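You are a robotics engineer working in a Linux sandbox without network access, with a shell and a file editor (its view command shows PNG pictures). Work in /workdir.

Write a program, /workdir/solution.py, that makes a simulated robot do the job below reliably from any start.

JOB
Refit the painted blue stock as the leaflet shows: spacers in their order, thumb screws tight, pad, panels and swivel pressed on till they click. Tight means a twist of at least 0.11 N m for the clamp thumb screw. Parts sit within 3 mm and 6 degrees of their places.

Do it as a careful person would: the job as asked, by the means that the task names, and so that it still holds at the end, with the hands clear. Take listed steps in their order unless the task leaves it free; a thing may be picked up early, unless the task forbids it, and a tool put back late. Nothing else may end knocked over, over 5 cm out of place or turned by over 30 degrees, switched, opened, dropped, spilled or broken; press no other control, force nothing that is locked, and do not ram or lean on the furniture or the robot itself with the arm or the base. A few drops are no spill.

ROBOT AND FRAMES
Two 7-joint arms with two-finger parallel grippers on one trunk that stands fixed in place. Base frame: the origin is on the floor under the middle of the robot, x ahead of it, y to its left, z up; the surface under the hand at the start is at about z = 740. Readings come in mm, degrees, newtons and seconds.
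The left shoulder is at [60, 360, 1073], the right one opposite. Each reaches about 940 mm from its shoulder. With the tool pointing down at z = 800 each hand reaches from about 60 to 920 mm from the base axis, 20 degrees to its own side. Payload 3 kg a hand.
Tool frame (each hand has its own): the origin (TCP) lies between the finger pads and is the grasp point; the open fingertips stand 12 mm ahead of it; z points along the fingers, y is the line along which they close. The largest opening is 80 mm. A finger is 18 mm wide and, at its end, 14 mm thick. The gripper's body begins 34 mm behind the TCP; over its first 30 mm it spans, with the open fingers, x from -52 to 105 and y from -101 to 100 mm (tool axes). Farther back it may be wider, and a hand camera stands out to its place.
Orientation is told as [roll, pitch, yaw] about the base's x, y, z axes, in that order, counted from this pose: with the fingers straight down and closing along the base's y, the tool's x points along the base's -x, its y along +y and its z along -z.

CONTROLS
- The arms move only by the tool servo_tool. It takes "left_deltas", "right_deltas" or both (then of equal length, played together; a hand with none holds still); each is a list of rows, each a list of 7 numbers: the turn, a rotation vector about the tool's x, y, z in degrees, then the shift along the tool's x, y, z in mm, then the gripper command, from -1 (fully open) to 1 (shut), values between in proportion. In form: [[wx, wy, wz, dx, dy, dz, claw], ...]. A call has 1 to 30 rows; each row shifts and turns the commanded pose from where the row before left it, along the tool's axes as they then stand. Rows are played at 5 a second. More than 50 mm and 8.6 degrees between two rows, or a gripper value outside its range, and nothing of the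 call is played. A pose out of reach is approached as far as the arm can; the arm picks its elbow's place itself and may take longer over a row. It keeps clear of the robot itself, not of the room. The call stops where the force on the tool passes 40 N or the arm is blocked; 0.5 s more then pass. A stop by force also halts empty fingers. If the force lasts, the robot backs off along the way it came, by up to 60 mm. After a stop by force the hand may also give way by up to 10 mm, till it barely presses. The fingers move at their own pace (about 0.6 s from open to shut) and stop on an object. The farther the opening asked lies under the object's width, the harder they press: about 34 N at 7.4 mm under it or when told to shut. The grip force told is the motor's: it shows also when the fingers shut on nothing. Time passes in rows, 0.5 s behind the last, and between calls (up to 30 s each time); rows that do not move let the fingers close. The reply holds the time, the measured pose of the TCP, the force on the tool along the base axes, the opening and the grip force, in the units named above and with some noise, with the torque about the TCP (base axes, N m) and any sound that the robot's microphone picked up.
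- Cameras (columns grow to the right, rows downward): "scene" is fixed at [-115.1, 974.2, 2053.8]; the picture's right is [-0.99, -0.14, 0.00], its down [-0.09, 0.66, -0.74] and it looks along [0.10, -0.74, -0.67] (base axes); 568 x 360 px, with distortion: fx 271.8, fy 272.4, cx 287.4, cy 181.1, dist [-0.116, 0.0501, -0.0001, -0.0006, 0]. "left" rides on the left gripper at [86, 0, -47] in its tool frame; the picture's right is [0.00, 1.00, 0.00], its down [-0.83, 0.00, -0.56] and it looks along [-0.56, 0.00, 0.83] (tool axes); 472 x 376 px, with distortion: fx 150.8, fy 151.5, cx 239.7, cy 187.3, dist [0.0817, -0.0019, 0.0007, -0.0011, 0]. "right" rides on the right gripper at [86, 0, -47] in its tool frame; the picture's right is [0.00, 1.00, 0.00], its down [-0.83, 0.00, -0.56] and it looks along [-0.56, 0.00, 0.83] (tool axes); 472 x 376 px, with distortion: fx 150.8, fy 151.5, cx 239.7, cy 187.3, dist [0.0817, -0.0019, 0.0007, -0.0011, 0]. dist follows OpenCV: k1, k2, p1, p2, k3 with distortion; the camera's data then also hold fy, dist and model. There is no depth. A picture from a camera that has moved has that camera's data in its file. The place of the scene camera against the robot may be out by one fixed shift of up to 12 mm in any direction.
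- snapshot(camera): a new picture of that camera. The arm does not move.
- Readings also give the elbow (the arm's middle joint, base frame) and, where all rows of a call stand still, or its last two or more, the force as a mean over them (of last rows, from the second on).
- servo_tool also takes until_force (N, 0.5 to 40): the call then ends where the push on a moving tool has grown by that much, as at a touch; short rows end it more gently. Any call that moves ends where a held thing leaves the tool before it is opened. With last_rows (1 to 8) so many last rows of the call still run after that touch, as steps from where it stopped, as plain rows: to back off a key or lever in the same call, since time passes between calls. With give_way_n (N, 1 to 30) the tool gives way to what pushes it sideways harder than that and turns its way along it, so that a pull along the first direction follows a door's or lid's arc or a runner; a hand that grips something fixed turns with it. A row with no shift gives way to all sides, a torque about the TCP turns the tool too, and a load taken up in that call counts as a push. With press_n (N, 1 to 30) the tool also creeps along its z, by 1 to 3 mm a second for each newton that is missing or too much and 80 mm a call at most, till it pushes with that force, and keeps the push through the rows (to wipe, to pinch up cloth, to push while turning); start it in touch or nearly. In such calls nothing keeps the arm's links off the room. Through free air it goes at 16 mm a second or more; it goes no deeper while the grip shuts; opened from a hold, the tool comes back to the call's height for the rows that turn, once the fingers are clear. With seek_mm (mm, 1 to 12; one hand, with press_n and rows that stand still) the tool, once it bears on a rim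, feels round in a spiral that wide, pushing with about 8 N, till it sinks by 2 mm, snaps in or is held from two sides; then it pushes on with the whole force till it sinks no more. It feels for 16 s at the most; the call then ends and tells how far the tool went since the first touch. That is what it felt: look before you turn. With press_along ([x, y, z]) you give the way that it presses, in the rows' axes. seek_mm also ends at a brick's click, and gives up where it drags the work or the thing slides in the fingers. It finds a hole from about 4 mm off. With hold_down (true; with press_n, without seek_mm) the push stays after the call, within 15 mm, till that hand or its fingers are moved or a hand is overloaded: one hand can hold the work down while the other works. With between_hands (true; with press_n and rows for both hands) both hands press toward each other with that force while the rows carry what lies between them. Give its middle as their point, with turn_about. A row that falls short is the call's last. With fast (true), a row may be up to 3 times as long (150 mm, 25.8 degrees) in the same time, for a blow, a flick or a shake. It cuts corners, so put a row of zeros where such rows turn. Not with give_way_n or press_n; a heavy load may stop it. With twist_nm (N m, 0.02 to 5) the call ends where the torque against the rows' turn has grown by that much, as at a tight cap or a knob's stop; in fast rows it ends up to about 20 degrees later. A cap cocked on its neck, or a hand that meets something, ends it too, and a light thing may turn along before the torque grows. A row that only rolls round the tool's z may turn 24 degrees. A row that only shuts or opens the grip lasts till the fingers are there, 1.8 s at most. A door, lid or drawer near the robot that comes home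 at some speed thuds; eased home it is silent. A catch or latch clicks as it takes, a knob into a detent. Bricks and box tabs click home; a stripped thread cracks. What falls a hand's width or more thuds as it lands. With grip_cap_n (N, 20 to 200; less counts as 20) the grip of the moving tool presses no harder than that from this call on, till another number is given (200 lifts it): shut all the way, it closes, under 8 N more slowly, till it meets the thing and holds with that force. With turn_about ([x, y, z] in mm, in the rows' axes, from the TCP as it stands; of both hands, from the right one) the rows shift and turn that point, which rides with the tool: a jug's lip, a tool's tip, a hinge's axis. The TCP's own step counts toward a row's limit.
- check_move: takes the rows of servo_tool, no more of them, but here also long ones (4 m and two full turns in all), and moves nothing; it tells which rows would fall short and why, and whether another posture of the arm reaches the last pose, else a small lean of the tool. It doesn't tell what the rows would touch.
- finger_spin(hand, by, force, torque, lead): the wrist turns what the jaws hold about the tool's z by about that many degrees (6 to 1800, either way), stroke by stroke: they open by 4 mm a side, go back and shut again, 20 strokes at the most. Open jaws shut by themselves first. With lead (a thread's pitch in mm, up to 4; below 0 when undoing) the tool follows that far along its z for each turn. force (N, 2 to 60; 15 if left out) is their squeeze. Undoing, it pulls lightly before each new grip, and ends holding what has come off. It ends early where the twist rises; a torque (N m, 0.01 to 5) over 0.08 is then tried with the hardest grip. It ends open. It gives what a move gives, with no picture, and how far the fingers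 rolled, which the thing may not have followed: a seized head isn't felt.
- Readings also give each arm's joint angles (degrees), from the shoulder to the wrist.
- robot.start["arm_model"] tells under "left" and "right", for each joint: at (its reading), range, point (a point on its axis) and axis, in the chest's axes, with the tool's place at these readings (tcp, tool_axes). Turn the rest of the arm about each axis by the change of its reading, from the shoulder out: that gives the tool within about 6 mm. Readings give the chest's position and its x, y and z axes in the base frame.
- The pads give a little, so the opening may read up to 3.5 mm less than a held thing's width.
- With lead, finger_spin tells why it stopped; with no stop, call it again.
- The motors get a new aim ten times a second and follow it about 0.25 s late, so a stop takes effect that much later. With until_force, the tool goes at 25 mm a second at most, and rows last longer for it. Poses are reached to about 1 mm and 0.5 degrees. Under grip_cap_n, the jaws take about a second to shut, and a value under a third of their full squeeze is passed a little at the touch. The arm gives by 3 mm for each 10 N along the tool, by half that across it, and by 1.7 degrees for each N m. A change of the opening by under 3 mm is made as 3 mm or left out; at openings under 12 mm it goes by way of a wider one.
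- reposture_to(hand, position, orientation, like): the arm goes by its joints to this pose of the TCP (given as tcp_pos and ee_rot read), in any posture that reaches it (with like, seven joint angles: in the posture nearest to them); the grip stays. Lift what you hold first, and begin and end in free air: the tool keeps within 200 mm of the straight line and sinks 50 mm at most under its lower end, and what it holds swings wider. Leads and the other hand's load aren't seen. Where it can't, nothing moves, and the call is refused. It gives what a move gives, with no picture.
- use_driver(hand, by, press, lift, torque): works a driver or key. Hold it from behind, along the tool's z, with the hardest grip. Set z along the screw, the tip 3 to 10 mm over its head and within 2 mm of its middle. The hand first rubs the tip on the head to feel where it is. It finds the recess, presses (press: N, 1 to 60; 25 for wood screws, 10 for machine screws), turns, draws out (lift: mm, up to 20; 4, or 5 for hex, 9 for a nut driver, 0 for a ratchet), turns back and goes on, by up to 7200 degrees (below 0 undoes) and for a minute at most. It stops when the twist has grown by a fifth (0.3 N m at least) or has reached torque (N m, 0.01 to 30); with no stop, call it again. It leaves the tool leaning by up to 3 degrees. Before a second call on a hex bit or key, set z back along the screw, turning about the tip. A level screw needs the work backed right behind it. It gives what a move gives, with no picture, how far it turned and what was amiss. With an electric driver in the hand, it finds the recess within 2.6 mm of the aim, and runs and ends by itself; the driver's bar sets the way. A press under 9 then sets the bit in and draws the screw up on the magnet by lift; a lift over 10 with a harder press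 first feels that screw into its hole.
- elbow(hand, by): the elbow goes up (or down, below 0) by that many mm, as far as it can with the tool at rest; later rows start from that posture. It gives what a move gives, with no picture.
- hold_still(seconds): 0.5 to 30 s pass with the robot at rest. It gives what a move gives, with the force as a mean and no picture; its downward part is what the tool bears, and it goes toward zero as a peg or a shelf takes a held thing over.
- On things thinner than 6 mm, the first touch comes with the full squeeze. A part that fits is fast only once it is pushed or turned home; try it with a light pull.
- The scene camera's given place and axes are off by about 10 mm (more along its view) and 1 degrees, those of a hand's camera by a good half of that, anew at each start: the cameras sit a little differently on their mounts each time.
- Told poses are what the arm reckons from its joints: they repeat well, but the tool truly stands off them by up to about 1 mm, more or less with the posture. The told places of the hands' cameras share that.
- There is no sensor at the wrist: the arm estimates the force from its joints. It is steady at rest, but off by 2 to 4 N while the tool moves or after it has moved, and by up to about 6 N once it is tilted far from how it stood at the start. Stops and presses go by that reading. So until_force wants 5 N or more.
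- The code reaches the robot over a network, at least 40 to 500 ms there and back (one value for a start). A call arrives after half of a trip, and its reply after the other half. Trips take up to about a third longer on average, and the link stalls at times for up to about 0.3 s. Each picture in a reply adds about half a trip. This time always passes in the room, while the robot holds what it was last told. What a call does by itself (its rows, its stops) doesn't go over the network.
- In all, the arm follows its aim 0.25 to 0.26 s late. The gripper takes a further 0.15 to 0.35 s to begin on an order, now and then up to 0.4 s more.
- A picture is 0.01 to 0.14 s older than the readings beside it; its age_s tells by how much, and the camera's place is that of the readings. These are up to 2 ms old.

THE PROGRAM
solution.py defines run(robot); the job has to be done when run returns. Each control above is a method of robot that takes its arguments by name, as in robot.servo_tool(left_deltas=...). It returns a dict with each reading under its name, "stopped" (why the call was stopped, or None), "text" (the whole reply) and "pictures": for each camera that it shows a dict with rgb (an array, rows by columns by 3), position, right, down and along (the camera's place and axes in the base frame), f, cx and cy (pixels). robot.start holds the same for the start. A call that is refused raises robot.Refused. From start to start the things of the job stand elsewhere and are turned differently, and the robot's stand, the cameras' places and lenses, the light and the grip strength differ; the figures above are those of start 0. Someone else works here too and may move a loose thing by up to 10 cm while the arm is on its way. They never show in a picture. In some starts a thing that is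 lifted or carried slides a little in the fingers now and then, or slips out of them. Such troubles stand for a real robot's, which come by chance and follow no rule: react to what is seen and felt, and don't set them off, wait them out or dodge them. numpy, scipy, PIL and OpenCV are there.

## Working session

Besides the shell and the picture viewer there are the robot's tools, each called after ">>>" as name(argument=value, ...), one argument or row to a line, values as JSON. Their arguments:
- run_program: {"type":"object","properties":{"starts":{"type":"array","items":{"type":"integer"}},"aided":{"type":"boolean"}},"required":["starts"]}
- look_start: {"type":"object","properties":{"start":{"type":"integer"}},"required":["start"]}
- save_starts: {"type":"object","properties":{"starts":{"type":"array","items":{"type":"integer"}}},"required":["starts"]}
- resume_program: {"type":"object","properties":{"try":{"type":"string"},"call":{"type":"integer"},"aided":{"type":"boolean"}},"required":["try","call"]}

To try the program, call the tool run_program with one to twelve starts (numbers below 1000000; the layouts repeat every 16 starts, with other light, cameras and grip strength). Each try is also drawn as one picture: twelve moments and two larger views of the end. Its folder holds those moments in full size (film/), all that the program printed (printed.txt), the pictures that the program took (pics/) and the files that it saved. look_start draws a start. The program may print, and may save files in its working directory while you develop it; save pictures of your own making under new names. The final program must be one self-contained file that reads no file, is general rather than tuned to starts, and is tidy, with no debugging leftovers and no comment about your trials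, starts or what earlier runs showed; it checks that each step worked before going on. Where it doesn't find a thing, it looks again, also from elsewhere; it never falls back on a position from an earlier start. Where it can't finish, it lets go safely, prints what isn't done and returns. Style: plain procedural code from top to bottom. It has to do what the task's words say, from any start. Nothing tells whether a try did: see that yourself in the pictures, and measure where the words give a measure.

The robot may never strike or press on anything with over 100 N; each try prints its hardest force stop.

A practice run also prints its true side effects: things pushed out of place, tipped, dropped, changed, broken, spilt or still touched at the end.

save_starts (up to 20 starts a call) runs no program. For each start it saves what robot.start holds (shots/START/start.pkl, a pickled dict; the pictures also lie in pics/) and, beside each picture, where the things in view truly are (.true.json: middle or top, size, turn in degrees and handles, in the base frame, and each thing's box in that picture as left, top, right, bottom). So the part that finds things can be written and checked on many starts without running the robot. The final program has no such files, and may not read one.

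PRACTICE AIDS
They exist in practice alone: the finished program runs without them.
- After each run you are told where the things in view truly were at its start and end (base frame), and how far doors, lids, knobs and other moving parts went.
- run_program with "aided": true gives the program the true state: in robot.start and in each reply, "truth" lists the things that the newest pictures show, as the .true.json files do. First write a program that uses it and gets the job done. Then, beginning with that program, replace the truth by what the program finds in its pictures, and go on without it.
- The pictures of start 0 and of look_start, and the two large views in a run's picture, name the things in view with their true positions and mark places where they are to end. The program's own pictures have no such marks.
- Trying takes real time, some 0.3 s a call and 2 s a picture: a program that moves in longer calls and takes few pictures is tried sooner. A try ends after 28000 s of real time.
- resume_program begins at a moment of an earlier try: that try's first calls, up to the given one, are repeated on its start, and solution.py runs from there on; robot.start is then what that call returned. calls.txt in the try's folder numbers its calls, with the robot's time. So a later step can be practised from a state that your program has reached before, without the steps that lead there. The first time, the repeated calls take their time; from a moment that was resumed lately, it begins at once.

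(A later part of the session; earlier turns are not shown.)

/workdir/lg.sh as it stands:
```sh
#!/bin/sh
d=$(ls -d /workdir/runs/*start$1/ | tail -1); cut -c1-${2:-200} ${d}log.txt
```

```bash
cd /workdir && cat src/h_handle.py src/j_run.py; cat dev/plan1.py dev/base.py
```

```text
# ---------------------------------------------------------------- handling parts

def hand_for(name):
    """The hand that reaches both the part and its seat the more easily."""
    if PARTS[name]["kind"] == "plate":
        return "right"
    places = [(S["poses"][name][0] + 20 * Z, DOWN), (seat(name)[0] + 20 * Z, DOWN)]
    return min(HANDS, key=lambda hand: max(np.linalg.norm(from_shoulder(hand, place)) for place in places)
               - 60 * (hand == ("right" if name == "cheek rest" else "left")))


def approach(hand, name, p, R, jaws):
    """Lowers the fingers beside a loose part, after a last look whether it is still there."""
    travel(hand, p, R, jaws)
    if forget_missing([snap(hand)], [name]):
        raise Trouble("the %s has been moved" % name)
    if settle(hand, p, R, guard=9, step=5) and tool(hand)[0][2] > p[2] + 2:
        S["bumps"].append(p)
        raise Trouble("the fingers met something beside the %s" % name)


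def pick(hand, name, grasp):
    approach(hand, name, *chain(S["poses"][name], grasp["pose"]), grasp["jaws"])
    width = grip(hand, 0)
    if abs(width - grasp["width"]) > 3.5:
        grip(hand, grasp["jaws"])
        raise Trouble("the %s was not gripped well" % name)
    S["held"][hand] = [name, inverse(grasp["pose"]), width, S["poses"].pop(name)]
    if shift(hand, 12 * Z, step=4):
        check_grip(hand)
        raise Trouble("the %s did not come up" % name)


def holding_pose(hand, pose):
    """Where the tool has to be for the held part to be in this pose."""
    return chain(pose, inverse(S["held"][hand][1]))


def let_go(hand, spread=12.0, aside=0 * Z):
    name, held, width = S["held"].pop(hand)[:3]
    S["poses"][name] = chain(tool(hand), held)
    S["jaws"][hand] = width + spread
    shift(hand, 0.0, rest=4)
    if aside.any():
        shift(hand, aside)
    shift(hand, 25 * Z, step=8)


def touch_down(hand, pose):
    """Brings the held part down until it bears on what it is to lie on in this pose."""
    travel(hand, *holding_pose(hand, pose))
    look_in_hand(hand)
    p, R = holding_pose(hand, pose)
    if settle(hand, p + 15 * Z, R, guard=9, step=5):
        check_grip(hand)
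        raise Trouble("something is in the way of the %s" % S["held"][hand][0])
    feel(hand, -21 * Z)
    check_grip(hand)


def rearrange(hand, name, away=0.0):
    """Carries a part to a free place from which it can go straight to its seat, or else nudges it so that it can
    be gripped. Returns whether either could be done."""
    plan = relocation(hand, name, away)
    if plan:
        carry(hand, name, *plan)
        return True
    plan = levelling_stroke(hand, name) or pushing_stroke(hand, name)
    if plan:
        nudge(hand, name, *plan)
    return bool(plan)


def nudge(hand, name, start, by, after):
    approach(hand, name, *start, 0)
    short = np.linalg.norm(by) - feel(hand, by, 7, 4)
    S["poses"][name] = after[0] - short * unit(by) * vec(1, 1, 0), after[1]
    shift(hand, -4 * unit(by) if by[2] == 0 else 4 * Z, step=2)
    shift(hand, 30 * Z, step=10)


def set_aside(name, away=0.0):
    hand = hand_for(name)
    park(other(hand))
    locate(hand, name)
    if not rearrange(hand, name, away):
        raise Trouble("there is no way to move the %s" % name)


def carry(hand, name, grasp, place):
    pick(hand, name, grasp)
    touch_down(hand, place)
    let_go(hand)


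def clear_zones(name):
    """Moves other parts, the small ones first, out of the zones where the hands have yet to work."""
    for stray in loose()[::-1] * 3:
        pose = S["poses"][stray]
        points = on_bench(at(pose, PARTS[stray]["hull"]))[:, :2]
        inside = [((points > zone.min(0)[:2]) & (points < zone.max(0)[:2])).all(1).any() for zone in zones_to_keep(stray)]
        if stray != name and not on_stock(stray, pose) and any(inside):
            set_aside(stray)


def fetch(hand, name):
    """Takes up a part in a grip that suits its seat; where there is none, it or its neighbour is moved first."""
    for _ in range(8):
        locate(hand, name)
        grasp = direct_grasp(hand, name)
        if grasp:
            return pick(hand, name, grasp)
        if not rearrange(hand, name):
            strays = [(np.linalg.norm(S["poses"][stray][0] - S["poses"][name][0]), stray)
                      for stray in loose() if stray != name and "home" not in PARTS[stray]]
            distance, stray = min(strays, default=(math.inf, None))
            if distance > 140:
                break
            set_aside(stray, 120.0)
            park(other(hand))
    raise Trouble("the %s cannot be gripped for its seat" % name)


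def withdraw():
    """After a mishap: lays back what is still held and takes the hands up."""
    for hand in HANDS:
        take_pose_as_aim(hand)
        if hand in S["held"] and abs(opening(hand) - S["held"][hand][2]) > 3:
            name, held, _, origin = S["held"].pop(hand)
            p, R = chain(tool(hand), held)
            S["poses"][name] = origin if np.linalg.norm((p - origin[0])[:2]) < 30 else (vec(p[0], p[1], origin[0][2]), R)
        if hand in S["held"]:
            try:
                touch_down(hand, S["held"][hand][3])
            except Trouble:
                feel(hand, -70 * Z, step=3)
            let_go(hand)
        shift(hand, max(0.0, 865 - tool(hand)[0][2]) * Z, step=10)


# ---------------------------------------------------------------- the job

ORDER = (*SPACERS, "recoil pad", "cheek rest", *SCREWS, "rubber panel", "carbon panel", "swivel")


def bring(hand, name):
    kind = PARTS[name]["kind"]
    if name == "recoil pad":
        bring_pad(hand, name)
    else:
        {"plate": bring_spacer, "cheek": bring_cheek_rest}.get(kind, drop_in)(hand, name)


def drive_home(hand, name):
    kind = PARTS[name]["kind"]
    if name not in S["fast"]:
        {"plate": push_plate, "cheek": push_cheek_rest, "screw": tighten}.get(kind, press_on_top)(hand, name)


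def is_home(hand, name):
    """Looks whether a part sits in its seat; those that click or tighten must have done so.

    The blue cheek rest does not stand out against the blue stock, so it counts where it was felt.
    """
    felt = S["poses"][name]
    views = look_at_seat(hand, name)
    S["poses"][name] = felt if name == "cheek rest" else seat(name)
    if name != "cheek rest" and not measure(name, views):
        raise Trouble("the %s is not in its seat" % name)
    miss = np.abs(at(inverse(seat(name)), S["poses"][name][0])).max()
    return miss < 2.5 if name in (*SPACERS, "cheek rest") else miss < 4 and name in S["fast"]


def refit(name):
    """Tries to bring one part home. Returns whether it is."""
    S["clicks"] = 0
    surveyed = S["stale"] or name not in S["poses"]
    if surveyed:
        survey()
    if name not in S["poses"]:
        raise Trouble("the %s is nowhere to be seen" % name)
    begun = on_stock(name, S["poses"][name])
    if not begun and PARTS[name]["kind"] in ("plate", "cheek"):
        clear_zones(name)
    hand = hand_for(name)
    park(other(hand))
    views = look_at_seat(hand, name)
    if not surveyed and forget_missing(views, loose()):
        raise Trouble("a part has been moved")
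    if not begun:
        bring(hand, name)
    drive_home(hand, name)
    return is_home(hand, name)


def prepare():
    find_stock()
    for hand in HANDS[::-1]:
        calibrate(hand)
    for name, shape in PARTS.items():
        if "home" in shape:
            S["poses"][name] = bench(vec(*shape["home"]), turn(90 * Z * (name == "swivel")))
    return True


def secure_screws():
    """Takes thumb screws off the very edge of the board, from which the least jolt would roll them."""
    if S["stale"]:
        survey()
    for name in sorted((name for name in SCREWS if name in S["poses"]), key=lambda name: S["poses"][name][0][0]):
        if S["poses"][name][0][2] > BOARD + 7 and from_the_edge(S["poses"][name][0]) < 12:
            hand = hand_for(name)
            park(other(hand))
            locate(hand, name)
            plan = relocation(hand, name, 0.0)
            if plan:
                carry(hand, name, *plan)
    return True


def stand_clear():
    park("right")
    travel("left", bench(vec(10, -30, 1000))[0], upright(), 80)
    return True


def persist(job, *arguments, tries=6):
    """Runs a step until it reports success, clearing up after each mishap. Returns whether it did."""
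    for _ in range(tries):
        try:
            if job(*arguments):
                return True
        except Exception as trouble:
            print("trying again:", trouble)
            withdraw()
            S["stale"] = "slipped" not in str(trouble)
    return False


def run(robot):
    S.update(robot=robot, reply=robot.start, clicks=0, command={}, aim={}, jaws={}, held={}, poses={}, done=set(), fast=set(),
             surveys=0, bumps=[], stale=True, mount={hand: np.zeros(6) for hand in HANDS}, white={hand: vec(136, 125, 110) for hand in HANDS})
    for hand in HANDS:
        S["jaws"][hand] = 80
        take_pose_as_aim(hand)
    if persist(prepare, tries=3):
        persist(secure_screws, tries=3)
        for name in ORDER:
            if not persist(refit, name):
                break
            S["done"].add(name)
        persist(stand_clear, tries=2)
    left = [name for name in ORDER if name not in S["done"]]
    print("not done: " + ", ".join(left) if left else "done")
exec(open('/workdir/dev/base.py').read())
reachable = lambda h, p: True
def gdesc(g, pose): 
    R = chain(pose, g['pose'])[1]
    return 'cost %.1f lean %s yaw %.0f at %s jaws %d' % (g['cost'], lean_and_yaw(R)[0][:2], lean_and_yaw(R)[1], g['pose'][0], g['jaws'])
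for f in sys.argv[1:]:
    d = load('/workdir/runs/%s.pkl' % f); name = d['name']; S['poses'][name] = pose = d['result'][0]
    if 'screw' in name: across = unit(np.cross(pose[1][:, 2], Z)); S['poses'][name] = pose = pose[0], np.c_[np.cross(across, pose[1][:, 2]), across, pose[1][:, 2]]
    print(f, on_bench(pose[0]), pose[1][:, 2], hand_for(name), S['bench'][0], len(grasps(name)))
    for hand in [hand_for(name)]:
        t = time.time(); g = direct_grasp(hand, name); t1 = time.time(); r = relocation(hand, name, 0); t2 = time.time(); q = pushing_stroke(hand, name); print("   push", q and (on_bench(q[0][0]), lean_and_yaw(q[0][1]), q[1]), "%.1f s" % (time.time() - t2))
        print('  ', hand, 'direct', g and gdesc(g, pose), '| reloc', r and (gdesc(r[0], pose), on_bench(r[1][0]), r[1][1][:, 2]), '%.1f %.1f s' % (t1 - t, time.time() - t1))
import pickle, glob, sys, time
from PIL import Image, ImageDraw
for f in sorted(glob.glob('/workdir/src/[a-j]_*.py')):
    exec(compile(open(f).read(), f, 'exec'))
np.set_printoptions(suppress=True, precision=2, linewidth=200)
RUNS = {int(d.split('start')[-1]): d for d in sorted(glob.glob('/workdir/runs/03[34]_start*'))}
def lv(f):
    p = pickle.load(open(f, 'rb'))
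    return view_of(p, p['hand'], tool=p['tool'], jaws=p['w'], truth=p['truth'], raw=p['rgb'], name=f.split('/')[-1][:-4])
def lvs(s, pat): return [lv(f) for f in sorted(glob.glob(RUNS[s] + '/' + pat + '.pkl'))]
def tr(v, name):
    t = v['truth'] or []
    if isinstance(t, dict): t = t['things']
    return [x for x in t if name in x['name']]
def fresh():
    S['mount'] = {c: np.zeros(6) for c in ('left', 'right', 'scene')}; S['white'] = {c: vec(136, 125, 110) for c in ('left', 'right', 'scene')}
fresh()
def overlay(v, things, scale=3, crop=None, mask=None, g=0.7):
    im = Image.fromarray((255 * (v['raw'] / 255.) ** g).astype(np.uint8)); im = im.resize((im.width * scale, im.height * scale), Image.BICUBIC)
    d = ImageDraw.Draw(im); m = covered(v) if mask is None else mask; alluv = []
    for shape, pose in things:
        p, uv, n = contour(v, shape, pose, m)
        alluv += list(uv)
        for (u, w) in (uv + 0.5) * scale - 0.5: d.rectangle([u - .5, w - .5, u + .5, w + .5], fill=(255, 255, 0))
    if crop:
        c = ((np.min(alluv, 0) + np.max(alluv, 0)) / 2 if alluv else vec(236, 188)) * scale
        im = im.crop((int(c[0] - crop[0] / 2), int(c[1] - crop[1] / 2), int(c[0] + crop[0] / 2), int(c[1] + crop[1] / 2)))
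    return im
def sheet(ims, cols, out='/workdir/v/a.png', labels=None):
    w, h = max(i.width for i in ims), max(i.height for i in ims)
    W = Image.new('RGB', (w * cols, h * ((len(ims) + cols - 1) // cols)))
    for i, im in enumerate(ims):
        W.paste(im, (i % cols * w, i // cols * h))
        if labels: ImageDraw.Draw(W).text((i % cols * w + 3, i // cols * h + 3), str(labels[i]), fill=(0, 255, 0))
    W.save(out)
def flat(vs, o, u, w, a0, a1, b0, b1, res=0.25, grid=10, g=0.6, mode='median'):
    o, u, w = map(np.array, (o, u, w))
    a, b = np.meshgrid(np.arange(a0, a1, res), np.arange(b0, b1, res)); P = o + a[..., None] * u + b[..., None] * w
    ims = []
    for v in vs:
        uv = project(v, P).astype(np.float32)
        im = cv2.remap(v['raw'], uv, None, cv2.INTER_CUBIC).astype(float); im[sample(covered(v), uv, 1) > 0] = np.nan; ims.append(im)
    return ims
def gridim(im, a0, a1, b0, b1, res, grid=10, g=0.6):
    im = Image.fromarray((255 * (np.nan_to_num(im).clip(0, 255) / 255.) ** g).astype(np.uint8)); d = ImageDraw.Draw(im)
    A = range(-(-a0 // grid) * grid, a1 + 1, grid)
    for b in range(-(-b0 // grid) * grid, b1 + 1, grid):
        d.text((0, (b - b0) / res - 5), str(b), fill=(255, 255, 0))
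        for a in A:
            x, y = (a - a0) / res, (b - b0) / res; d.line([x - 1, y, x + 1, y], fill=(255, 0, 0)); d.line([x, y - 1, x, y + 1], fill=(255, 0, 0))
    for a in A: d.text(((a - a0) / res - 8, 0), str(a), fill=(255, 255, 0))
    return im

CAL = pickle.load(open('/workdir/dev/cal2.pkl', 'rb'))[1]
def setup(s):
    fresh()
    for h in HANDS: S['mount'][h] = CAL[s, h][0]
    S['stock'] = CAL[s, 'left'][1]
    S['bench'] = (S['stock'][0] * vec(1, 1, 0), turn(heading(S['stock'][1][:, 0]) * Z))
    for h in HANDS: S['white'][h] = board_colour(lvs(s, 'over_%s*' % h))
    S['poses'] = {n: bench(p['home'], turn(90 * Z) if n == 'swivel' else np.eye(3)) for n, p in PARTS.items() if 'home' in p}

def rundir(s): return sorted(glob.glob('/workdir/runs/*_start%s' % s))[-1]
def load(f):
    S.update(bumps=[], surveys=0)
    d = pickle.load(open(f, 'rb')); S.update(d['S'])
    for v in d['views']: v['raw'] = v['rgb']; v['rgb'] = v['rgb'].astype(np.float32)
    return d
def fingers_on(im, v, scale):
    m = cv2.resize(covered(v), None, fx=scale, fy=scale, interpolation=cv2.INTER_NEAREST); e = m - cv2.erode(m, np.ones((3, 3), np.uint8))
    a = np.array(im); a[e > 0] = (255, 0, 0); return Image.fromarray(a)
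```

```bash
cd /workdir && ls runs | tail -20 && ls runs/051_start3 | head -80 | tr '\n' ' ' && ./lg.sh 3 160 | tail -50; cat src/g_look.py
```

```text
048_start7
048_start8
048_start9
049_start10
049_start11
049_start12
049_start13
049_start14
049_start15
049_start8
049_start9
050_start10
050_start8
050_start9
051_start11
051_start12
051_start13
051_start14
051_start15
051_start3
calls.txt film film.png fit025.pkl fit029.pkl fit035.pkl fit039.pkl fit045.pkl fit049.pkl fit055.pkl fit059.pkl fit062.pkl fit065.pkl fit068.pkl fit076.pkl fit087.pkl fit092.pkl fit098.pkl fit103.pkl fit108.pkl fit114.pkl fit119.pkl fit125.pkl fit129.pkl fit133.pkl fit137.pkl fit141.pkl fit145.pkl fit159.pkl fit163.pkl fit167.pkl fit171.pkl fit175.pkl fit179.pkl fit193.pkl fit197.pkl fit201.pkl fit205.pkl fit209.pkl fit213.pkl fit227.pkl fit231.pkl fit235.pkl fit239.pkl fit243.pkl fit247.pkl hand072.pkl hand080.pkl hand091.pkl hand102.pkl hand107.pkl hand118.pkl log.txt pics printed.txt solution.py state0088.pkl state0154.pkl state0223.pkl state0298.pkl state0444.pkl state0558.pkl state0638.pkl state0742.pkl state0812.pkl state0987.pkl state1189.pkl state1382.pkl survey021.pkl survey155.pkl survey189.pkl survey223.pkl 1174  1775    fit carbon panel score 0.55 at [115.6 152.5 748. ] yaw 0.0 tilt 28.1 | err [ 0.4  0.7 -0.5] true yaw -90.0 tilt 30 pics [179]
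1175  1775   nudge carbon panel from [123.8 152.6 778.2] (array([ 0., -0.,  0.]), -179.53867268745148) by [-18.   -0.1 -10. ]
1185  1795      feel left [-18.   -0.1 -10. ] went 13.9 at [110.7 151.8 773.3] F [ 1.6 -0.6  3.1] stop
1187  1797 TROUBLE <run_path>.Trouble: the carbon panel cannot be gripped for its seat ['f', 'refit', 'bring', 'drop_in', 'fetch']
1189  1800 PART carbon panel real 1028
1189  1800   survey
1219  1832    leaflet [ 170. -108.    0.] 2.9 score 0.63
1232  1846    stock [  1.4   0.6 784.1] yaw -1.6 err [ 0.7  0.  -0.9] yaw -1.0
1246  1857    fit carbon panel score 0.61 at [116.6 151.7 747. ] yaw 0.0 tilt 27.2 | err [ 0.4 -0.1 -0.5] true yaw -90.0 tilt 29 pics [193]
1247  1857   nudge carbon panel from [124.9 151.8 778.2] (array([ 0., -0.,  0.]), -179.47886720052287) by [-18.   -0.2 -10. ]
1255  1875      feel left [-18.   -0.2 -10. ] went 14.3 at [111.3 151.3 773.3] F [-0.4  0.4  2.3] stop
1272  1893    fit carbon panel score 0.59 at [115.3 152.1 747.8] yaw 0.2 tilt 28.5 | err [ 0.1  0.4 -0.7] true yaw -90.0 tilt 31 pics [197]
1273  1893   nudge carbon panel from [123.5 152.1 778.2] (array([ 0., -0.,  0.]), -0.12710185848505884) by [-18.   0. -10.]
1278  1904      feel left [-18.   0. -10.] went 15.0 at [109.2 152.  773.1] F [ 0.4 -0.1  1.8] stop
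1294  1917    fit carbon panel score 0.59 at [116.4 152.  747.6] yaw -0.1 tilt 27.1 | err [0.2 0.2 0.2] true yaw -90.0 tilt 29 pics [201]
1295  1917   nudge carbon panel from [124.8 152.1 778.2] (array([ 0., -0.,  0.]), -179.2851181299638) by [-18.   -0.2 -10. ]
1303  1935      feel left [-18.   -0.2 -10. ] went 13.8 at [111.9 151.6 773. ] F [1.1 0.7 3.5] stop
1320  1954    fit carbon panel score 0.59 at [117.6 151.  747.4] yaw -1.3 tilt 27.3 | err [ 0.4  0.2 -0. ] true yaw -91.0 tilt 29 pics [205]
1321  1954   nudge carbon panel from [125.9 150.8 778.2] (array([ 0., -0.,  0.]), 178.65136617618407) by [-18.    0.4 -10. ]
1328  1971      feel left [-18.    0.4 -10. ] went 15.7 at [110.7 151.  773.3] F [ 3.1 -1.2  7. ] 
1345  1991    fit carbon panel score 0.62 at [116.2 151.2 747. ] yaw -0.1 tilt 27.5 | err [-0.   0.5 -0.4] true yaw -90.0 tilt 30 pics [209]
1346  1991   nudge carbon panel from [124.5 151.3 778.2] (array([ 0., -0.,  0.]), -179.26719368648446) by [-18.   -0.2 -10. ]
1353  2008      feel left [-18.   -0.2 -10. ] went 16.0 at [109.1 150.5 773.1] F [ 1.1 -0.8 -0.5] stop
1370  2026    fit carbon panel score 0.58 at [116.1 149.9 747.6] yaw -0.0 tilt 27.5 | err [-0.1  0.1  0.1] true yaw -90.0 tilt 30 pics [213]
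1371  2026   nudge carbon panel from [124.4 149.9 778.2] (array([ 0., -0.,  0.]), -179.6105896709058) by [-18.   -0.1 -10. ]
1378  2044      feel left [-18.   -0.1 -10. ] went 14.9 at [110.2 149.2 773.2] F [ 0.5 -0.2  1.6] stop
1380  2047 TROUBLE <run_path>.Trouble: the carbon panel cannot be gripped for its seat ['f', 'refit', 'bring', 'drop_in', 'fetch']
1382  2050 PART carbon panel real 1154
1382  2050   survey
1412  2082    leaflet [ 170. -108.    0.] 2.9 score 0.63
1426  2097    stock [  1.2   0.7 784.8] yaw -1.5 err [ 0.5  0.1 -0.2] yaw -1.0
1440  2110    fit carbon panel score 0.55 at [115.4 150.  748. ] yaw 0.2 tilt 28.8 | err [ 0.2  0.2 -0.5] true yaw -90.0 tilt 31 pics [227]
1441  2110   nudge carbon panel from [123.5 150.  778.2] (array([ 0., -0.,  0.]), -179.97398582312584) by [-18.  -0. -10.]
1451  2130      feel left [-18.  -0. -10.] went 14.4 at [109.9 149.8 773.1] F [-0.6 -1.3  1.9] stop
1468  2149    fit carbon panel score 0.61 at [115.1 150.  747.9] yaw 0.2 tilt 28.6 | err [-0.   0.3 -0.6] true yaw -90.0 tilt 31 pics [231]
1469  2149   nudge carbon panel from [123.3 150.1 778.2] (array([ 0., -0.,  0.]), -179.92475626418246) by [-18.  -0. -10.]
1476  2166      feel left [-18.  -0. -10.] went 17.1 at [106.6 149.9 773.1] F [3.9 0.5 4.2] 
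1493  2184    fit carbon panel score 0.57 at [115.2 150.1 747.7] yaw -0.1 tilt 28.4 | err [ 0.   0.3 -0.8] true yaw -90.0 tilt 31 pics [235]
1494  2184   nudge carbon panel from [123.4 150.2 778.2] (array([ 0., -0.,  0.]), -179.3561802169848) by [-18.   -0.2 -10. ]
1501  2201      feel left [-18.   -0.2 -10. ] went 12.9 at [111.5 149.7 773.1] F [ 0.  -1.1  4. ] stop
1518  2219    fit carbon panel score 0.59 at [116.3 150.1 747.2] yaw -0.1 tilt 27.1 | err [ 0.1  0.4 -0.3] true yaw -90.0 tilt 29 pics [239]
1519  2219   nudge carbon panel from [124.7 150.2 778.2] (array([ 0., -0.,  0.]), -179.2558246223216) by [-18.   -0.2 -10. ]
1529  2239      feel left [-18.   -0.2 -10. ] went 16.6 at [108.5 149.6 773.3] F [ 3.1 -0.2 -0.2] stop
1546  2259    fit carbon panel score 0.60 at [115.5 149.3 747.6] yaw -0.0 tilt 27.9 | err [ 0.3  0.5 -0.9] true yaw -90.0 tilt 31 pics [243]
1547  2259   nudge carbon panel from [123.7 149.3 778.2] (array([ 0., -0.,  0.]), -179.62813869066474) by [-18.   -0.1 -10. ]
1556  2278      feel left [-18.   -0.1 -10. ] went 14.3 at [110.1 148.6 773.3] F [ 0.6 -0.7  2.7] stop
1573  2296    fit carbon panel score 0.58 at [115.6 149.4 747.8] yaw 0.0 tilt 28.0 | err [ 0.4  0.7 -0.7] true yaw -90.0 tilt 30 pics [247]
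1574  2296   nudge carbon panel from [123.9 149.5 778.2] (array([ 0., -0.,  0.]), -179.6225670933057) by [-18.   -0.1 -10. ]
1584  2317      feel left [-18.   -0.1 -10. ] went 15.0 at [109.4 148.7 773.3] F [ 0.3 -0.2  3.9] stop
1586  2320 TROUBLE <run_path>.Trouble: the carbon panel cannot be gripped for its seat ['f', 'refit', 'bring', 'drop_in', 'fetch']


# ---------------------------------------------------------------- looking

STOCK_SIGHTS = ((0, 0, 0, 210), (60, 0, 0, 210), (0, 0, -25, 200), (0, -25, 0, 170), (-60, 0, 15, 190),
                (-120, 0, 0, 210), (-180, 0, -45, 210))
STATIONS = {"left": ((-130, 80, 15), (20, 130, 0), (20, 330, 0), (-130, 310, 15)),
            "right": ((-130, -140, 15), (20, -300, 0), (-130, -400, 15))}
STATION_SHIFTS = ((0, 0, 0), (-30, 60, -35), (25, -60, -35))
CLOSE_PLACES = ((-15, 55, 125), (-70, 0, 125), (-15, -55, 125))
BIG_FIRST = ("cheek rest", "recoil pad", *SPACERS, "carbon panel", "rubber panel", *SCREWS, "swivel")


def camera_pose(hand, place, R):
    """Tool pose with the camera at this place, or as much higher as is safe."""
    pose = (place - R @ CAMERA, R)
    return raised(pose, free_height(hand, [pose], 80))


def look(hand, pose):
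    """A list with the picture from this tool pose; it is empty where the arm does not reach."""
    if strain(hand, pose) == math.inf or not reachable(hand, [pose]):
        return []
    travel(hand, *pose, 80)
    shift(hand, 0.0, rest=1)
    return [snap(hand)]


def close_views(hand, centre):
    """Pictures of a point from three sides, with the hand turned the way that lets it come nearest."""
    def cost(poses):
        return sum(min(strain(hand, pose), 60) + (pose[0][2] - centre[2]) / 4 for pose in poses)

    choices = [[camera_pose(hand, centre + turn(yaw * Z) @ place, upright(yaw, 0, pitch)) for place in CLOSE_PLACES]
               for yaw, pitch in ((0, 0), (0, -12), (50, 0), (-50, 0), (95, 0), (-95, 0))]
    poses = min(choices, key=cost)
    nearest_first = sorted((poses, poses[::-1]), key=lambda order: np.linalg.norm(order[0][0] - tool(hand)[0]))[0]
    views = [view for pose in nearest_first for view in look(hand, pose)]
    if len(views) < 2:
        raise Trouble("the %s hand cannot get a close look" % hand)
    return views


def place_bench(stock):
    S["stock"] = stock
    S["bench"] = stock[0] * vec(1, 1, 0), turn(heading(stock[1][:, 0]) * Z)
    S["leaflet"], S["leaflet score"] = bench(vec(125, -50, 0)), 0.3


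def find_stock():
    start = S["robot"].start["pictures"]
    views = [view_of(start[hand], hand, tool=tool(hand), jaws=opening(hand)) for hand in HANDS if hand in start]
    for hand, y in (("left", 150), ("right", -150), ("left", 350), ("right", -350), (None, None)):
        pose, score = spot_stock(views)
        if score > 0.5:
            return place_bench(pose)
        if hand:
            move(other(hand), vec(450, -500 * SIDE[hand], 1100), upright())
            move(hand, vec(520, y, 1100), upright(), rest=1)
            views = [snap(hand)]
    raise Trouble("the stock is nowhere to be seen")


def calibrate(hand):
    """Finds how the hand's camera sits on its mount, and the stock with it, from all round the stock."""
    park(other(hand))
    for attempt in range(3):
        target = at(S["stock"], vec(0, -52 + (40 - 15 * attempt) * SIDE[hand], 19))
        turns = [(upright(SIDE[hand] * yaw, SIDE[hand] * roll, pitch), far) for yaw, roll, pitch, far in STOCK_SIGHTS]
        views = [view for R, far in turns for view in look(hand, camera_pose(hand, target - far * R @ SIGHT, R))]
        S["mount"][hand], S["white"][hand] = np.zeros(6), board_colour(views)
        rough = spot_stock(views[:1])[0] or S["stock"]
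        pose, support = fit(STOCK, rough, views, [covered(view) for view in views], vec(5, 5, 2, 0.5, 0.5, 2),
                            (10, 8, 6, 4, 2.5, 1.5, 1.5, 1.5), mount_play=5)
        if support > 0.6:
            return place_bench(pose)
    raise Trouble("the %s camera could not be checked against the stock" % hand)


def loose():
    return [name for name in BIG_FIRST if name in S["poses"] and name not in S["done"]]


def shows(view, name):
    """Whether a picture shows most of a part's place from well above."""
    pose = S["poses"][name]
    sight = eye(view)[0] - pose[0]
    uv = project(view, at(pose, PARTS[name]["pieces"][0]))
    return np.linalg.norm(sight) < 1.5 * sight[2] and np.mean(sample(masks_for(name, pose, [view])[0], uv, 1) == 0) > 0.6


def forget_missing(views, names):
    """Forgets the places of parts that these pictures show to be gone. Returns whether there were any."""
    gone = []
    for name in names:
        pose, near = S["poses"][name], [view for view in views if shows(view, name)]
        if near and name != "swivel" and not on_stock(name, pose):
            share = agreement(PARTS[name], pose, near, masks_for(name, pose, near))
            if share is not None and share < 0.08:
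                gone.append(name)
    for name in gone:
        del S["poses"][name]
    return bool(gone)


def survey():
    """Looks over the whole bench for the leaflet and for the parts that are not where they were."""
    views, aside = [], STATION_SHIFTS[S["surveys"] % len(STATION_SHIFTS)]
    S["surveys"] += 1
    S["stale"] = False
    for hand in sorted(HANDS, key=lambda hand: abs(tool(hand)[0][1])):
        park(other(hand))
        for x, y, pitch in STATIONS[hand]:
            views += look(hand, camera_pose(hand, bench(vec(x, y, 985) + aside)[0], upright(0, 0, pitch)))
    leaflet, score = spot_leaflet(views)
    if score > S["leaflet score"]:
        S["leaflet"], S["leaflet score"] = leaflet, score
    forget_missing(views, loose())
    for name in BIG_FIRST:
        if name not in S["poses"]:
            pose, score = recognise(name, views)
            if score > GOOD / 2:
                S["poses"][name] = pose


def refit_stock(views):
    """Updates the stock's pose; the parts on it ride along."""
    masks = [covered(view, standing()[1:]) for view in views]
    pose, support = fit(STOCK, S["stock"], views, masks, vec(3, 3, 1, 0.3, 0.3, 2), (7, 5, 3, 2, 1.5, 1.5))
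    if support < 0.5:
        raise Trouble("the stock is not where it was")
    for name, part in S["poses"].items():
        if on_stock(name, part):
            S["poses"][name] = chain(pose, chain(inverse(S["stock"]), part))
    S["stock"] = pose


def look_at_seat(hand, name):
    views = close_views(hand, at(S["stock"], vec(0, np.clip(PARTS[name]["seat"][1], -150, 60), 25)))
    refit_stock(views)
    return views


def measure(name, views):
    """Refines a part's pose from close pictures. Returns whether it was there."""
    known = S["poses"][name]
    guesses = [known]
    if not on_stock(name, known) and PARTS[name]["kind"] in ("screw", "panel", "cheek"):
        level = turn((heading(known[1][:, 0]) if PARTS[name]["kind"] != "screw" else 0) * Z)
        slides = (0, -14, 14, -28, 28) if name == "cheek rest" else (0,)
        guesses += [(known[0] + slide * level[:, 1], level @ tilt) for tilt in resting_turns(name)[1] for slide in slides]
    pose, score = best_fit(name, guesses, views)
    if score < 2 * GOOD and len(guesses) > 1:
        pose, score = max((pose, score), recognise(name, views), key=lambda result: result[1])
    if score < GOOD:
        del S["poses"][name]
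        return False
    if PARTS[name]["kind"] == "screw" and abs(pose[1][2, 2]) < 0.9:
        across = unit(np.cross(pose[1][:, 2], Z))
        pose = pose[0], np.c_[np.cross(across, pose[1][:, 2]), across, pose[1][:, 2]]
    S["poses"][name] = pose
    return True


def locate(hand, name):
    """Measures a part from close by, following it where it lies a little way off."""
    for _ in range(3):
        expected = S["poses"][name][0]
        try:
            views = close_views(hand, expected)
        except Trouble:
            del S["poses"][name]
            raise
        if not measure(name, views):
            pose, score = recognise(name, views)
            if score < GOOD / 2:
                break
            S["poses"][name] = pose
        elif np.linalg.norm(S["poses"][name][0] - expected) < 25:
            return
    S["poses"].pop(name, None)
    raise Trouble("the %s is not where it was" % name)


def look_in_hand(hand):
    """Refines the pose of the held part between the fingers, where it may have slid."""
    check_grip(hand)
    name, held = S["held"][hand][:2]
    if PARTS[name]["kind"] == "plate":
        return
    view = snap(hand)
    view.update(told=chain(inverse(view["tool"]), view["told"]), tool=(np.zeros(3), np.eye(3)))
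    roll = 5 if PARTS[name]["kind"] == "panel" else 0.7
    fits = [fit(PARTS[name], (held[0] + slide * Z, held[1]), [view], [covered(view)], vec(0.6, 0.5, 2.5, roll, 2.5, 1),
                (4, 2.5, 1.5, 1.5)) for slide in (0, 3.5, 7)]
    pose, support = max(fits, key=lambda result: result[1] - 0.01 * np.linalg.norm(result[0][0] - held[0]))
    if support > 0.35:
        S["held"][hand][1] = pose
```

```bash
cd /workdir && cat src/e_scene.py src/i_seat.py
```

```text
# ---------------------------------------------------------------- finding things in pictures

CORNER, EXTENT = vec(-330, -660), vec(780, 1280)
TABLE_FRONT, TABLE_END = -240.0, -578.0
GOOD = 0.2
PLAY = {"screw": vec(6, 6, 5, 15, 15, 15), "panel": vec(6, 6, 5, 15, 15, 15), "cheek": vec(6, 6, 3, 1.5, 4, 8),
        "swivel": vec(6, 6, 3, 1.5, 4, 8), "plate": vec(6, 6, 3, 0.3, 4, 8), "on the rods": vec(0.2, 6, 0.2, 0.1, 0.1, 0.3)}


def bench(p, R=np.eye(3)):
    """Pose in the base frame of a pose in the bench frame."""
    return chain(S["bench"], (np.asarray(p, float), R))


def on_bench(points):
    return at(inverse(S["bench"]), points)


def seat(name):
    return chain(S["stock"], (vec(*PARTS[name]["seat"]), np.eye(3)))


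def grid(height, cell):
    """Points of a level grid over the bench; its rows run along y."""
    rows, columns = np.indices((EXTENT[::-1] / cell).astype(int))
    return np.dstack([CORNER[0] + cell * columns, CORNER[1] + cell * rows, np.full(rows.shape, height)])


def from_the_edge(p):
    """How far a point lies inside the board's edges."""
    place = on_bench(p)
    return min(*(place - WORK_BOARD.min(0))[:2], *(WORK_BOARD.max(0) - place)[:2])


def floor_under(p):
    return BOARD if from_the_edge(p) > 0 else TABLE


def likeness(view, colour):
    """How much each pixel looks like this colour, from 0 to 1."""
    if colour not in view["maps"]:
        red, green, blue = np.moveaxis(view["rgb"] / S["white"][view["camera"]], -1, 0)
        warmth = (red - blue) / (red + blue + 0.1)
        ramps = {"blue": [(-warmth - 0.15) / 0.15],
                 "dark": [(0.9 - red) / 0.2, (0.01 - warmth) / 0.06, (warmth + 0.4) / 0.1],
                 "grey": [(0.0 - warmth) / 0.06, (warmth + 0.4) / 0.1, (1.3 - red) / 0.2],
                 "white": [(blue - 0.9) / 0.2, (0.01 - warmth) / 0.04, (warmth + 0.3) / 0.1],
                 "paper": [(0.11 - warmth) / 0.08],
                 "orange": [((red - green) / (red + green + 0.1) - 0.17) / 0.08]}[colour]
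        view["maps"][colour] = np.prod(np.clip(ramps, 0, 1), axis=0).astype(np.float32)
    return view["maps"][colour]


def laid_out(view, colour, plane, mask):
    """A colour's likeness on the points of a plane, and where the picture shows them."""
    uv = project(view, plane)
    seen = sample(mask, uv, 1) == 0
    return sample(likeness(view, colour), uv) * seen, seen


def match(image, pieces, turns, cell):
    """For each cell, the best agreement of the image with the pieces' footprint, and the index of its turn."""
    size = int((np.linalg.norm(np.vstack(pieces), axis=1).max() + 16) / cell)
    scores = []
    for R in turns:
        inside = np.zeros((2 * size + 1, 2 * size + 1), np.uint8)
        for piece in pieces:
            hull = cv2.convexHull(((piece @ R.T)[:, :2] / cell + size).astype(np.float32))
            cv2.fillConvexPoly(inside, np.round(hull * 8).astype(np.int32), 1, shift=3)
        distance = cv2.distanceTransform(1 - inside, cv2.DIST_L2, 3) * cell
        ring = (distance > 6) & (distance < 15)
        kernel = (inside / inside.sum() - 0.8 * ring / ring.sum()).astype(np.float32)
        scores.append(cv2.filter2D(image.astype(np.float32), -1, kernel, borderType=cv2.BORDER_CONSTANT))
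    return np.max(scores, 0), np.argmax(scores, 0)


def spot_stock(views):
    """Rough pose of the stock from pictures of the whole table, and how well it matched."""
    plane = grid(TOP - 8, 4.0) + 560 * X
    turns = [turn(yaw * Z) for yaw in range(-30, 31, 5)]
    best = (None, 0.0)
    for view in views:
        score, which = match(laid_out(view, "blue", plane, covered(view))[0], STOCK["pieces"][:-2], turns, 4.0)
        cell = np.unravel_index(score.argmax(), score.shape)
        if score[cell] > best[1]:
            best = (vec(*plane[cell][:2], AXIS), turns[which[cell]]), score[cell]
    return best


def board_colour(views):
    strip = at(S["bench"], box(np.arange(-195, -85, 5), np.arange(-490, 350, 5), (BOARD,)))
    colours = []
    for view in views:
        uv = project(view, strip)
        colours.append(sample(view["rgb"], uv)[0][sample(covered(view), uv, 1)[0] == 0])
    return np.median(np.vstack(colours), axis=0)


def spot_leaflet(views):
    """Pose of the middle of the leaning leaflet's foot, and how well it matched."""
    plane = grid(TABLE, 4.0)
    paper, seen = np.sum([laid_out(view, "paper", at(S["bench"], plane), covered(view, standing()))
                          for view in views], axis=0)
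    turns = [turn(yaw * Z) for yaw in np.arange(-27, 27.1, 1.5)]
    score, which = match(paper / np.maximum(seen, 1) * (plane[..., 0] > 116), [box((-4, 20), (-210, 210), (0,))], turns, 4.0)
    score *= (plane[..., 0] < 280) & (abs(plane[..., 1] + 50) < 220)
    cell = np.unravel_index(score.argmax(), score.shape)
    return bench(vec(plane[cell][0] - 12, plane[cell][1], 0), turns[which[cell]]), score[cell]


def on_stock(name, pose):
    """Whether a part in this pose is on its way into its seat, or in it."""
    x, y, z = at(inverse(seat(name)), pose[0])
    return {"plate": abs(x) < 6 and -36 < y < 4 and abs(z) < 4, "cheek": -42 < x < 4 and abs(y) < 5 and abs(z) < 8,
            }.get(PARTS[name]["kind"], math.hypot(x, y) < 4 and -4 < z < 9)


def standing(*left_out):
    """The stock, its pegs and all parts that lie somewhere, as (shape, pose) pairs."""
    parts = [(PARTS[name], pose) for name, pose in S["poses"].items() if name not in left_out]
    return [(STOCK, S["stock"]), (dict(pieces=PEGS), S["bench"]), *parts]


def masks_for(name, pose, views):
    """What hides a part or could be taken for it. The stock does neither to a part that sits on its top."""
    things = standing(name)[int(pose[0][2] > TOP - 4):]
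    return [covered(view, things) for view in views]


def resting_turns(name):
    """Ways in which a part may lie: the turns to match from above, and the tilts to try with each."""
    kind = PARTS[name]["kind"]
    if kind == "screw":
        return [np.eye(3)], [turn(yaw * Z) @ turn(80 * Y) for yaw in range(0, 360, 40)]
    tilts = {"cheek": [(0, 0, 0), (0, 0, 180)],
             "panel": [(0, 0, 0), (20, 0, 0), (-20, 0, 0), (0, 20, 0), (0, -20, 0)]}.get(kind, [(0, 0, 0)])
    return [turn(yaw * Z) for yaw in range(-84, 90, 12)], [turn(vec(*tilt)) for tilt in tilts]


def candidates(name, views, count):
    """Likely poses of a part, from matching its footprint with each picture laid onto the bench."""
    shape, turns = PARTS[name], resting_turns(name)[0]
    plane = grid(765.0, 3.0)
    x, y = plane[..., 0], plane[..., 1]
    leaflet = at(inverse(S["leaflet"]), at(S["bench"], plane))
    bare = (x > TABLE_FRONT) & (y > TABLE_END) & (y < 480) & ((y < 415) | (x < 50)) & (x < 260)
    bare &= (leaflet[..., 0] < 0) | (abs(leaflet[..., 1]) > 215)
    bare &= x < WORK_BOARD[:, 0].max() if shape["colour"] in ("white", "grey") else True
    found = []
    for view in views:
        camera = on_bench(eye(view)[0])
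        steep = np.linalg.norm(plane - camera, axis=2) < 1.5 * (camera[2] - 765) + 30
        image = laid_out(view, shape["colour"], at(S["bench"], plane), covered(view, standing(name)))[0] * bare
        score, which = match(image, shape["pieces"][:1], turns, 3.0)
        for cell in map(tuple, np.argwhere((score > 0.3) & (score == cv2.dilate(score, np.ones((11, 11), np.uint8))) & steep)):
            ray = plane[cell] - camera
            height = floor_under(at(S["bench"], plane[cell])) + (19 if shape["kind"] in ("cheek", "plate") else 12)
            found.append((score[cell], bench(camera + ray * (height - camera[2]) / ray[2], turns[which[cell]])))
    poses = []
    for _, pose in sorted(found, key=lambda entry: -entry[0]):
        if all(np.linalg.norm(pose[0] - known[0]) > 18 for known in poses):
            poses.append(pose)
    return poses[:count]


def agreement(shape, pose, views, masks):
    """Share of the silhouette that has the part's colour, less what spills over round it; None if it is hidden."""
    inside, around = [], []
    for view, hidden in zip(views, masks):
        body = paint(view, np.zeros_like(hidden), [shape.get("lit", shape["pieces"][0])], pose)
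        whole = paint(view, np.zeros_like(hidden), shape["pieces"], pose)
        ring = cv2.dilate(whole, np.ones((9, 9), np.uint8)) > cv2.dilate(whole, np.ones((5, 5), np.uint8))
        inside.append(likeness(view, shape["colour"])[(hidden == 0) & (body > 0)])
        around.append(likeness(view, shape["colour"])[(hidden == 0) & ring])
    inside, around = np.concatenate(inside), np.concatenate(around)
    return inside.mean() - 0.7 * around.mean() if min(len(inside), len(around)) > 30 else None


def supported(name, pose, heights):
    """Whether a part could rest in this pose: neither sunk into the bench nor hanging in the air."""
    points = at(pose, PARTS[name]["points"])
    sunk = max(floor_under(p) - p[2] for p in points[np.argsort(points[:, 2])[:8]])
    return on_stock(name, pose) or (sunk < 6 and clearance(heights, pose, PARTS[name]["hull"]) < 5)


def best_fit(name, guesses, views):
    """Fits a part from each guess. Returns the best pose and its score."""
    def remoteness(view):
        return np.linalg.norm(eye(view)[0] - place) + 1000.0 * sample(covered(view), project(view, [place]), 1)[0, 0]

    def scored(guess, reaches):
        pose, support = fit(shape, guess, near, masks, play, reaches)
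        return pose, support * (agreement(shape, pose, near, masks) or 0) * (1 if supported(name, pose, heights) else 0.5)

    shape, place, heights = PARTS[name], guesses[0][0], widened(height_map(name), 4)
    near = sorted(views, key=remoteness)[:3]
    near = near[:2] + [view for view in near[2:] if remoteness(view) < 300]
    masks = masks_for(name, guesses[0], near)
    play = PLAY["on the rods" if name in SPACERS and on_stock(name, guesses[0]) else shape["kind"]]
    rough = sorted((scored(guess, (7, 5, 4, 2.5)) for guess in guesses), key=lambda result: -result[1])
    return max((scored(pose, (3, 2, 1.5)) for pose, _ in rough[:3]), key=lambda result: result[1])


def recognise(name, views, count=4):
    """The best pose for a part anywhere in these pictures, and its score."""
    tilts = resting_turns(name)[1]
    results = [best_fit(name, [(p, R @ tilt) for tilt in tilts], views) for p, R in candidates(name, views, count)]
    return max(results, key=lambda result: result[1], default=(None, 0.0))


# ---------------------------------------------------------------- seating parts

RISE = 13.6
FINGER_EDGE = vec(-9, 0, 12.5)
SPOTS = box(np.arange(-6, 6.1, 0.25), np.arange(-6, 6.1, 0.25), (0,))[:, :2]
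LATTICE = sorted((1.5 * vec(a + b / 2, b * 0.866) for a in range(-2, 3) for b in range(-2, 3)), key=np.linalg.norm)[:13]


def on_the_stock(x, y, z):
    return chain(S["stock"], (vec(x, y, z), np.eye(3)))


def likeliest_spot(tried):
    """Where the holes most likely are, from the offsets and depths tried: on their bevelled rims a part sinks a little."""
    odds = np.exp(-(SPOTS ** 2).sum(1) / 8)
    for a, b, depth in tried:
        apart = np.linalg.norm(SPOTS - (a, b), axis=1)
        sunk = max(0, depth - np.percentile([entry[2] for entry in tried[-10:]], 25))
        on_rim, on_flat = (np.exp(-3 * (sunk - expected) ** 2) for expected in (np.maximum(1.9 - 1.2 * apart, 0), 0))
        odds *= np.clip((apart - 0.3) / 0.7, 0.05, 1) * (on_rim + 0.4 * on_flat + 0.02)
    return SPOTS[odds.argmax()]


def hop(hand, mouth, way, depth, limit):
    """Tries the held part at offsets round the tool pose at its holes' mouths, until it slips in."""
    first = S["stock"][1] @ (Y if abs(way @ S["stock"][1][:, 0]) > 0.7 else X)
    axes, tried = np.array([first, np.cross(way, first), way]), []
    for _ in range(40):
        start = mouth[0] + vec(*likeliest_spot(tried), -3.5) @ axes
        if settle(hand, start, mouth[1], guard=9, step=5):
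            check_grip(hand)
            break
        feel(hand, (3.5 + depth) * way, limit)
        check_grip(hand)
        tried.append(axes @ (tool(hand)[0] - mouth[0]))
        if tried[-1][2] > 3.2:
            return
        move(hand, start, step=3)
    raise Trouble("the %s did not find its holes" % S["held"][hand][0])


def level(hand, pose):
    """Stands the held part on the board under this pose, which sets it level and shows its height in the fingers."""
    stand = pose[0] - RISE * Z, pose[1]
    touch_down(hand, stand)
    press(hand, -Z, 12)
    now = chain(tool(hand), S["held"][hand][1])
    levelled = turn(heading(now[1][:, 0]) * Z)
    p = tool(hand)[0] + levelled @ now[1].T @ (now[0] - tool(hand)[0])
    S["held"][hand][1] = chain(inverse(tool(hand)), (vec(p[0], p[1], stand[0][2]), levelled))
    S["held"][hand][3] = stand
    move(hand, tool(hand)[0], step=2)


def slide_in(hand, mouth, way, depth, back):
    """Slides the held part level onto its rods or into its holes, as far as the fingers allow, and lets go."""
    level(hand, (mouth[0] - 6 * way, mouth[1]))
    hop(hand, holding_pose(hand, mouth), way, 8, 5.5)
    feel(hand, depth * way, 7, 2.5)
    shift(hand, -back * way)
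    let_go(hand, 5.2, min(0, back - 2.7) * way)


def bring_spacer(hand, name):
    fetch(hand, name)
    slide_in(hand, on_the_stock(ROD_MIDDLE, ROD_TIPS - 4, 0), S["stock"][1][:, 1], 22, 0.5)


def bring_cheek_rest(hand, name):
    fetch(hand, name)
    slide_in(hand, on_the_stock(COMB - 63.3, PARTS[name]["seat"][1], 0), S["stock"][1][:, 0], 35, 4.0)


def bring_pad(hand, name):
    """The rods stand out less than a finger is thick, so both hands carry the pad onto them by its ends."""
    for _ in range(5):
        mouth = on_the_stock(ROD_MIDDLE, ROD_TIPS - 13, 0)
        x, y, _ = at(inverse(mouth), S["poses"][name][0])
        if abs(x) < 6 and y > -14 and np.linalg.norm(angle_of(mouth[1].T @ S["poses"][name][1])) < 12:
            pinch_on(name, mouth)
            park(other(hand))
        else:
            fetch(hand, name)
            level(hand, (mouth[0] - 8 * mouth[1][:, 1], mouth[1]))
            let_go(hand, 8.0)
        locate(hand, name)
        if on_stock(name, S["poses"][name]):
            return
    raise Trouble("the pad did not find the rods")


def pinch(pad):
    """Presses the shut fingers of both hands against the ends of the pad."""
    square = S["stock"][1]
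    across = square[:, 0]
    turns = square @ upright(0, 0, -12), square @ turn(25 * X) @ upright(0, 0, 4)
    ends = at(pad, [(-67.5, -2, -0.5), (67.5, -2, 2.5)]) - [turns[0] @ FINGER_EDGE, turns[1] @ vec(9, 0, 7)]
    lower("right", ends[1] + 4 * across, turns[1], 0)
    lower("left", ends[0] - 4 * across, turns[0], 0)
    for _ in range(5):
        misses = ends - both_places()
        shift_both(*(np.outer((2.9, -2.9), across) + 1.2 * (misses - np.outer(misses @ across, across))), 1.0)


def creep_both(way, limit, count, together):
    """Steps on with both hands until they feel a touch: either of them, or each for itself."""
    resting = both_forces() @ way
    for _ in range(count):
        free = both_forces() @ way > resting - limit
        if not (free.all() if together else free.any()):
            break
        shift_both(*np.outer(free, 1.5 * way), 1.0)


def pinch_on(name, mouth):
    across, way, _ = mouth[1].T
    stand = mouth[0] - 8 * way - RISE * Z
    pinch(S["poses"][name])
    ends = at(S["poses"][name], [-67.5 * X, 67.5 * X])
    settle_both(both_places() + np.outer((stand - ends) @ way, way), across)
    creep_both(-Z, 2.5, 14, False)
    grips = both_places() - stand
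    grips -= across * ((grips @ across).mean() + 0.4)
    for a, b in LATTICE:
        settle_both(grips + mouth[0] - 3 * way + a * across + b * Z, across)
        creep_both(way, 4.0, 10, True)
        depths = (both_places() - grips - mouth[0]) @ way
        if depths.min() > 6:
            break
        grips += way * np.clip(depths.min() - 1, 0, 1.5)
        shift_both(-6 * way, -6 * way)
    else:
        settle_both(grips + stand + RISE * Z, across)
        settle_both(grips + stand, across)
    S["poses"][name] = (both_places() - grips).mean(0), mouth[1]
    shift_both(-16 * across - 2 * way, 16 * across - 2 * way, 2.0)
    for hand in HANDS:
        take_pose_as_aim(hand)
        shift(hand, 70 * Z - 10 * SIDE[hand] * across, step=15)


def drop_in(hand, name):
    """Puts a screw, a panel or the swivel into its holes in the top of the stock."""
    fetch(hand, name)
    maps, depth = margin_maps(name), 14.0 if PARTS[name]["kind"] == "screw" else 8.0
    for _ in range(2):
        grip_pose, points = inverse(S["held"][hand][1]), hand_points(opening(hand), opening(hand) + 12)
        ways = [pose for _, pose in deliveries(maps, hand, name, grip_pose, points) if reachable(hand, [pose])][:1]
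        if not ways:
            raise Trouble("the %s sits too askew in the fingers" % name)
        goal = chain(ways[0], S["held"][hand][1])
        travel(hand, *ways[0])
        shift(hand, 0.0, rest=1)
        look_in_hand(hand)
        if np.linalg.norm(angle_of(holding_pose(hand, goal)[1] @ ways[0][1].T)) < 4:
            break
    p, R = holding_pose(hand, goal)
    hop(hand, (p + depth * Z, R), -Z, 10, 7.0)
    if name == "swivel":
        click_home(hand, name, -Z, (12, 18, 24, 30))
        move(hand, tool(hand)[0], step=2)
    let_go(hand)


def click_home(hand, name, way, forces):
    for newtons in forces:
        if S["clicks"]:
            break
        press(hand, way, newtons)
    if S["clicks"]:
        S["fast"].add(name)


def easy_turn(hand, p):
    """An upright tool rotation at this place that leaves the wrist in the middle of its range."""
    return upright(heading(from_shoulder(hand, (p, DOWN))) + SIDE[hand] * np.mean(WRIST_RANGE))


def reach_behind(hand, point, way):
    """Sets the edge of the fingers a little behind a point that is to be pushed along way."""
    R = turn(10 * np.cross(way, Z)) @ upright(heading(way))
    lower(hand, point - 8 * way - R @ FINGER_EDGE, R, 0)


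def back_out(hand, way):
    move(hand, tool(hand)[0] - 10 * way, step=4)
    shift(hand, 50 * Z, step=15)


def push_plate(hand, name):
    way = S["stock"][1][:, 1]
    gap = (seat(name)[0] - S["poses"][name][0]) @ way
    reach_behind(hand, seat(name)[0] - (gap + PARTS[name]["thickness"] / 2 + 3) * way, way)
    feel(hand, (gap + 20) * way, 8, 2.5)
    if name in SPACERS:
        return back_out(hand, way)
    lower("left", at(S["stock"], vec(-6, 17.5, 38.5)), upright(), 0)
    feel("left", -12 * Z)
    press("left", -Z, 25, hold_down=True)
    click_home(hand, name, way, (16, 24, 30))
    back_out(hand, way)
    take_pose_as_aim("left")
    shift("left", 50 * Z, step=15)
    park("left")


def push_cheek_rest(hand, name):
    """Pushes with sloping fingers under its back, which lift it over the stock's supports, and notes where it ends."""
    way, heel = S["stock"][1][:, 0], at(seat(name), vec(-12.3, 0, -11.5))
    short = (seat(name)[0] - S["poses"][name][0]) @ way
    R = turn(30 * np.cross(way, Z)) @ upright(heading(-way))
    lower(hand, heel - (short + 12) * way - R @ vec(9, 0, 3), R, 60)
    for rise in (0, 3, -3, 4):
        shift(hand, rise * Z + min(rise, 0) * way, step=1.0)
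        feel(hand, (short + 20) * way, 7, 2.5)
        short = ((heel - tool(hand)[0]) @ R[:, 0] - 9) / (way @ R[:, 0])
        if short < 3:
            break
    S["poses"][name] = seat(name)[0] - short * way, S["stock"][1]
    move(hand, tool(hand)[0] - 6 * way, step=3)
    back_out(hand, way)


def press_on_top(hand, name):
    top = at(seat(name), vec(0, 0, PARTS[name]["points"][:, 2].max() + 12.5))
    lower(hand, top + 11 * Z, easy_turn(hand, top), 0)
    feel(hand, -16 * Z, 6)
    click_home(hand, name, -Z, (14, 22, 26, 30))
    move(hand, top + 20 * Z, step=5)


def tighten(hand, name):
    p = seat(name)[0] + 8.5 * Z
    R = easy_turn(hand, p)
    lower(hand, p, R, 42)
    for _ in range(7):
        stopped = call("finger_spin", hand=hand, by=720, lead=1.0, force=15, torque=0.2)["stopped"]
        take_pose_as_aim(hand)
        if stopped:
            break
        settle(hand, p, R)
    if stopped and "torque" in stopped:
        S["fast"].add(name)
    shift(hand, 30 * Z, step=10)
```

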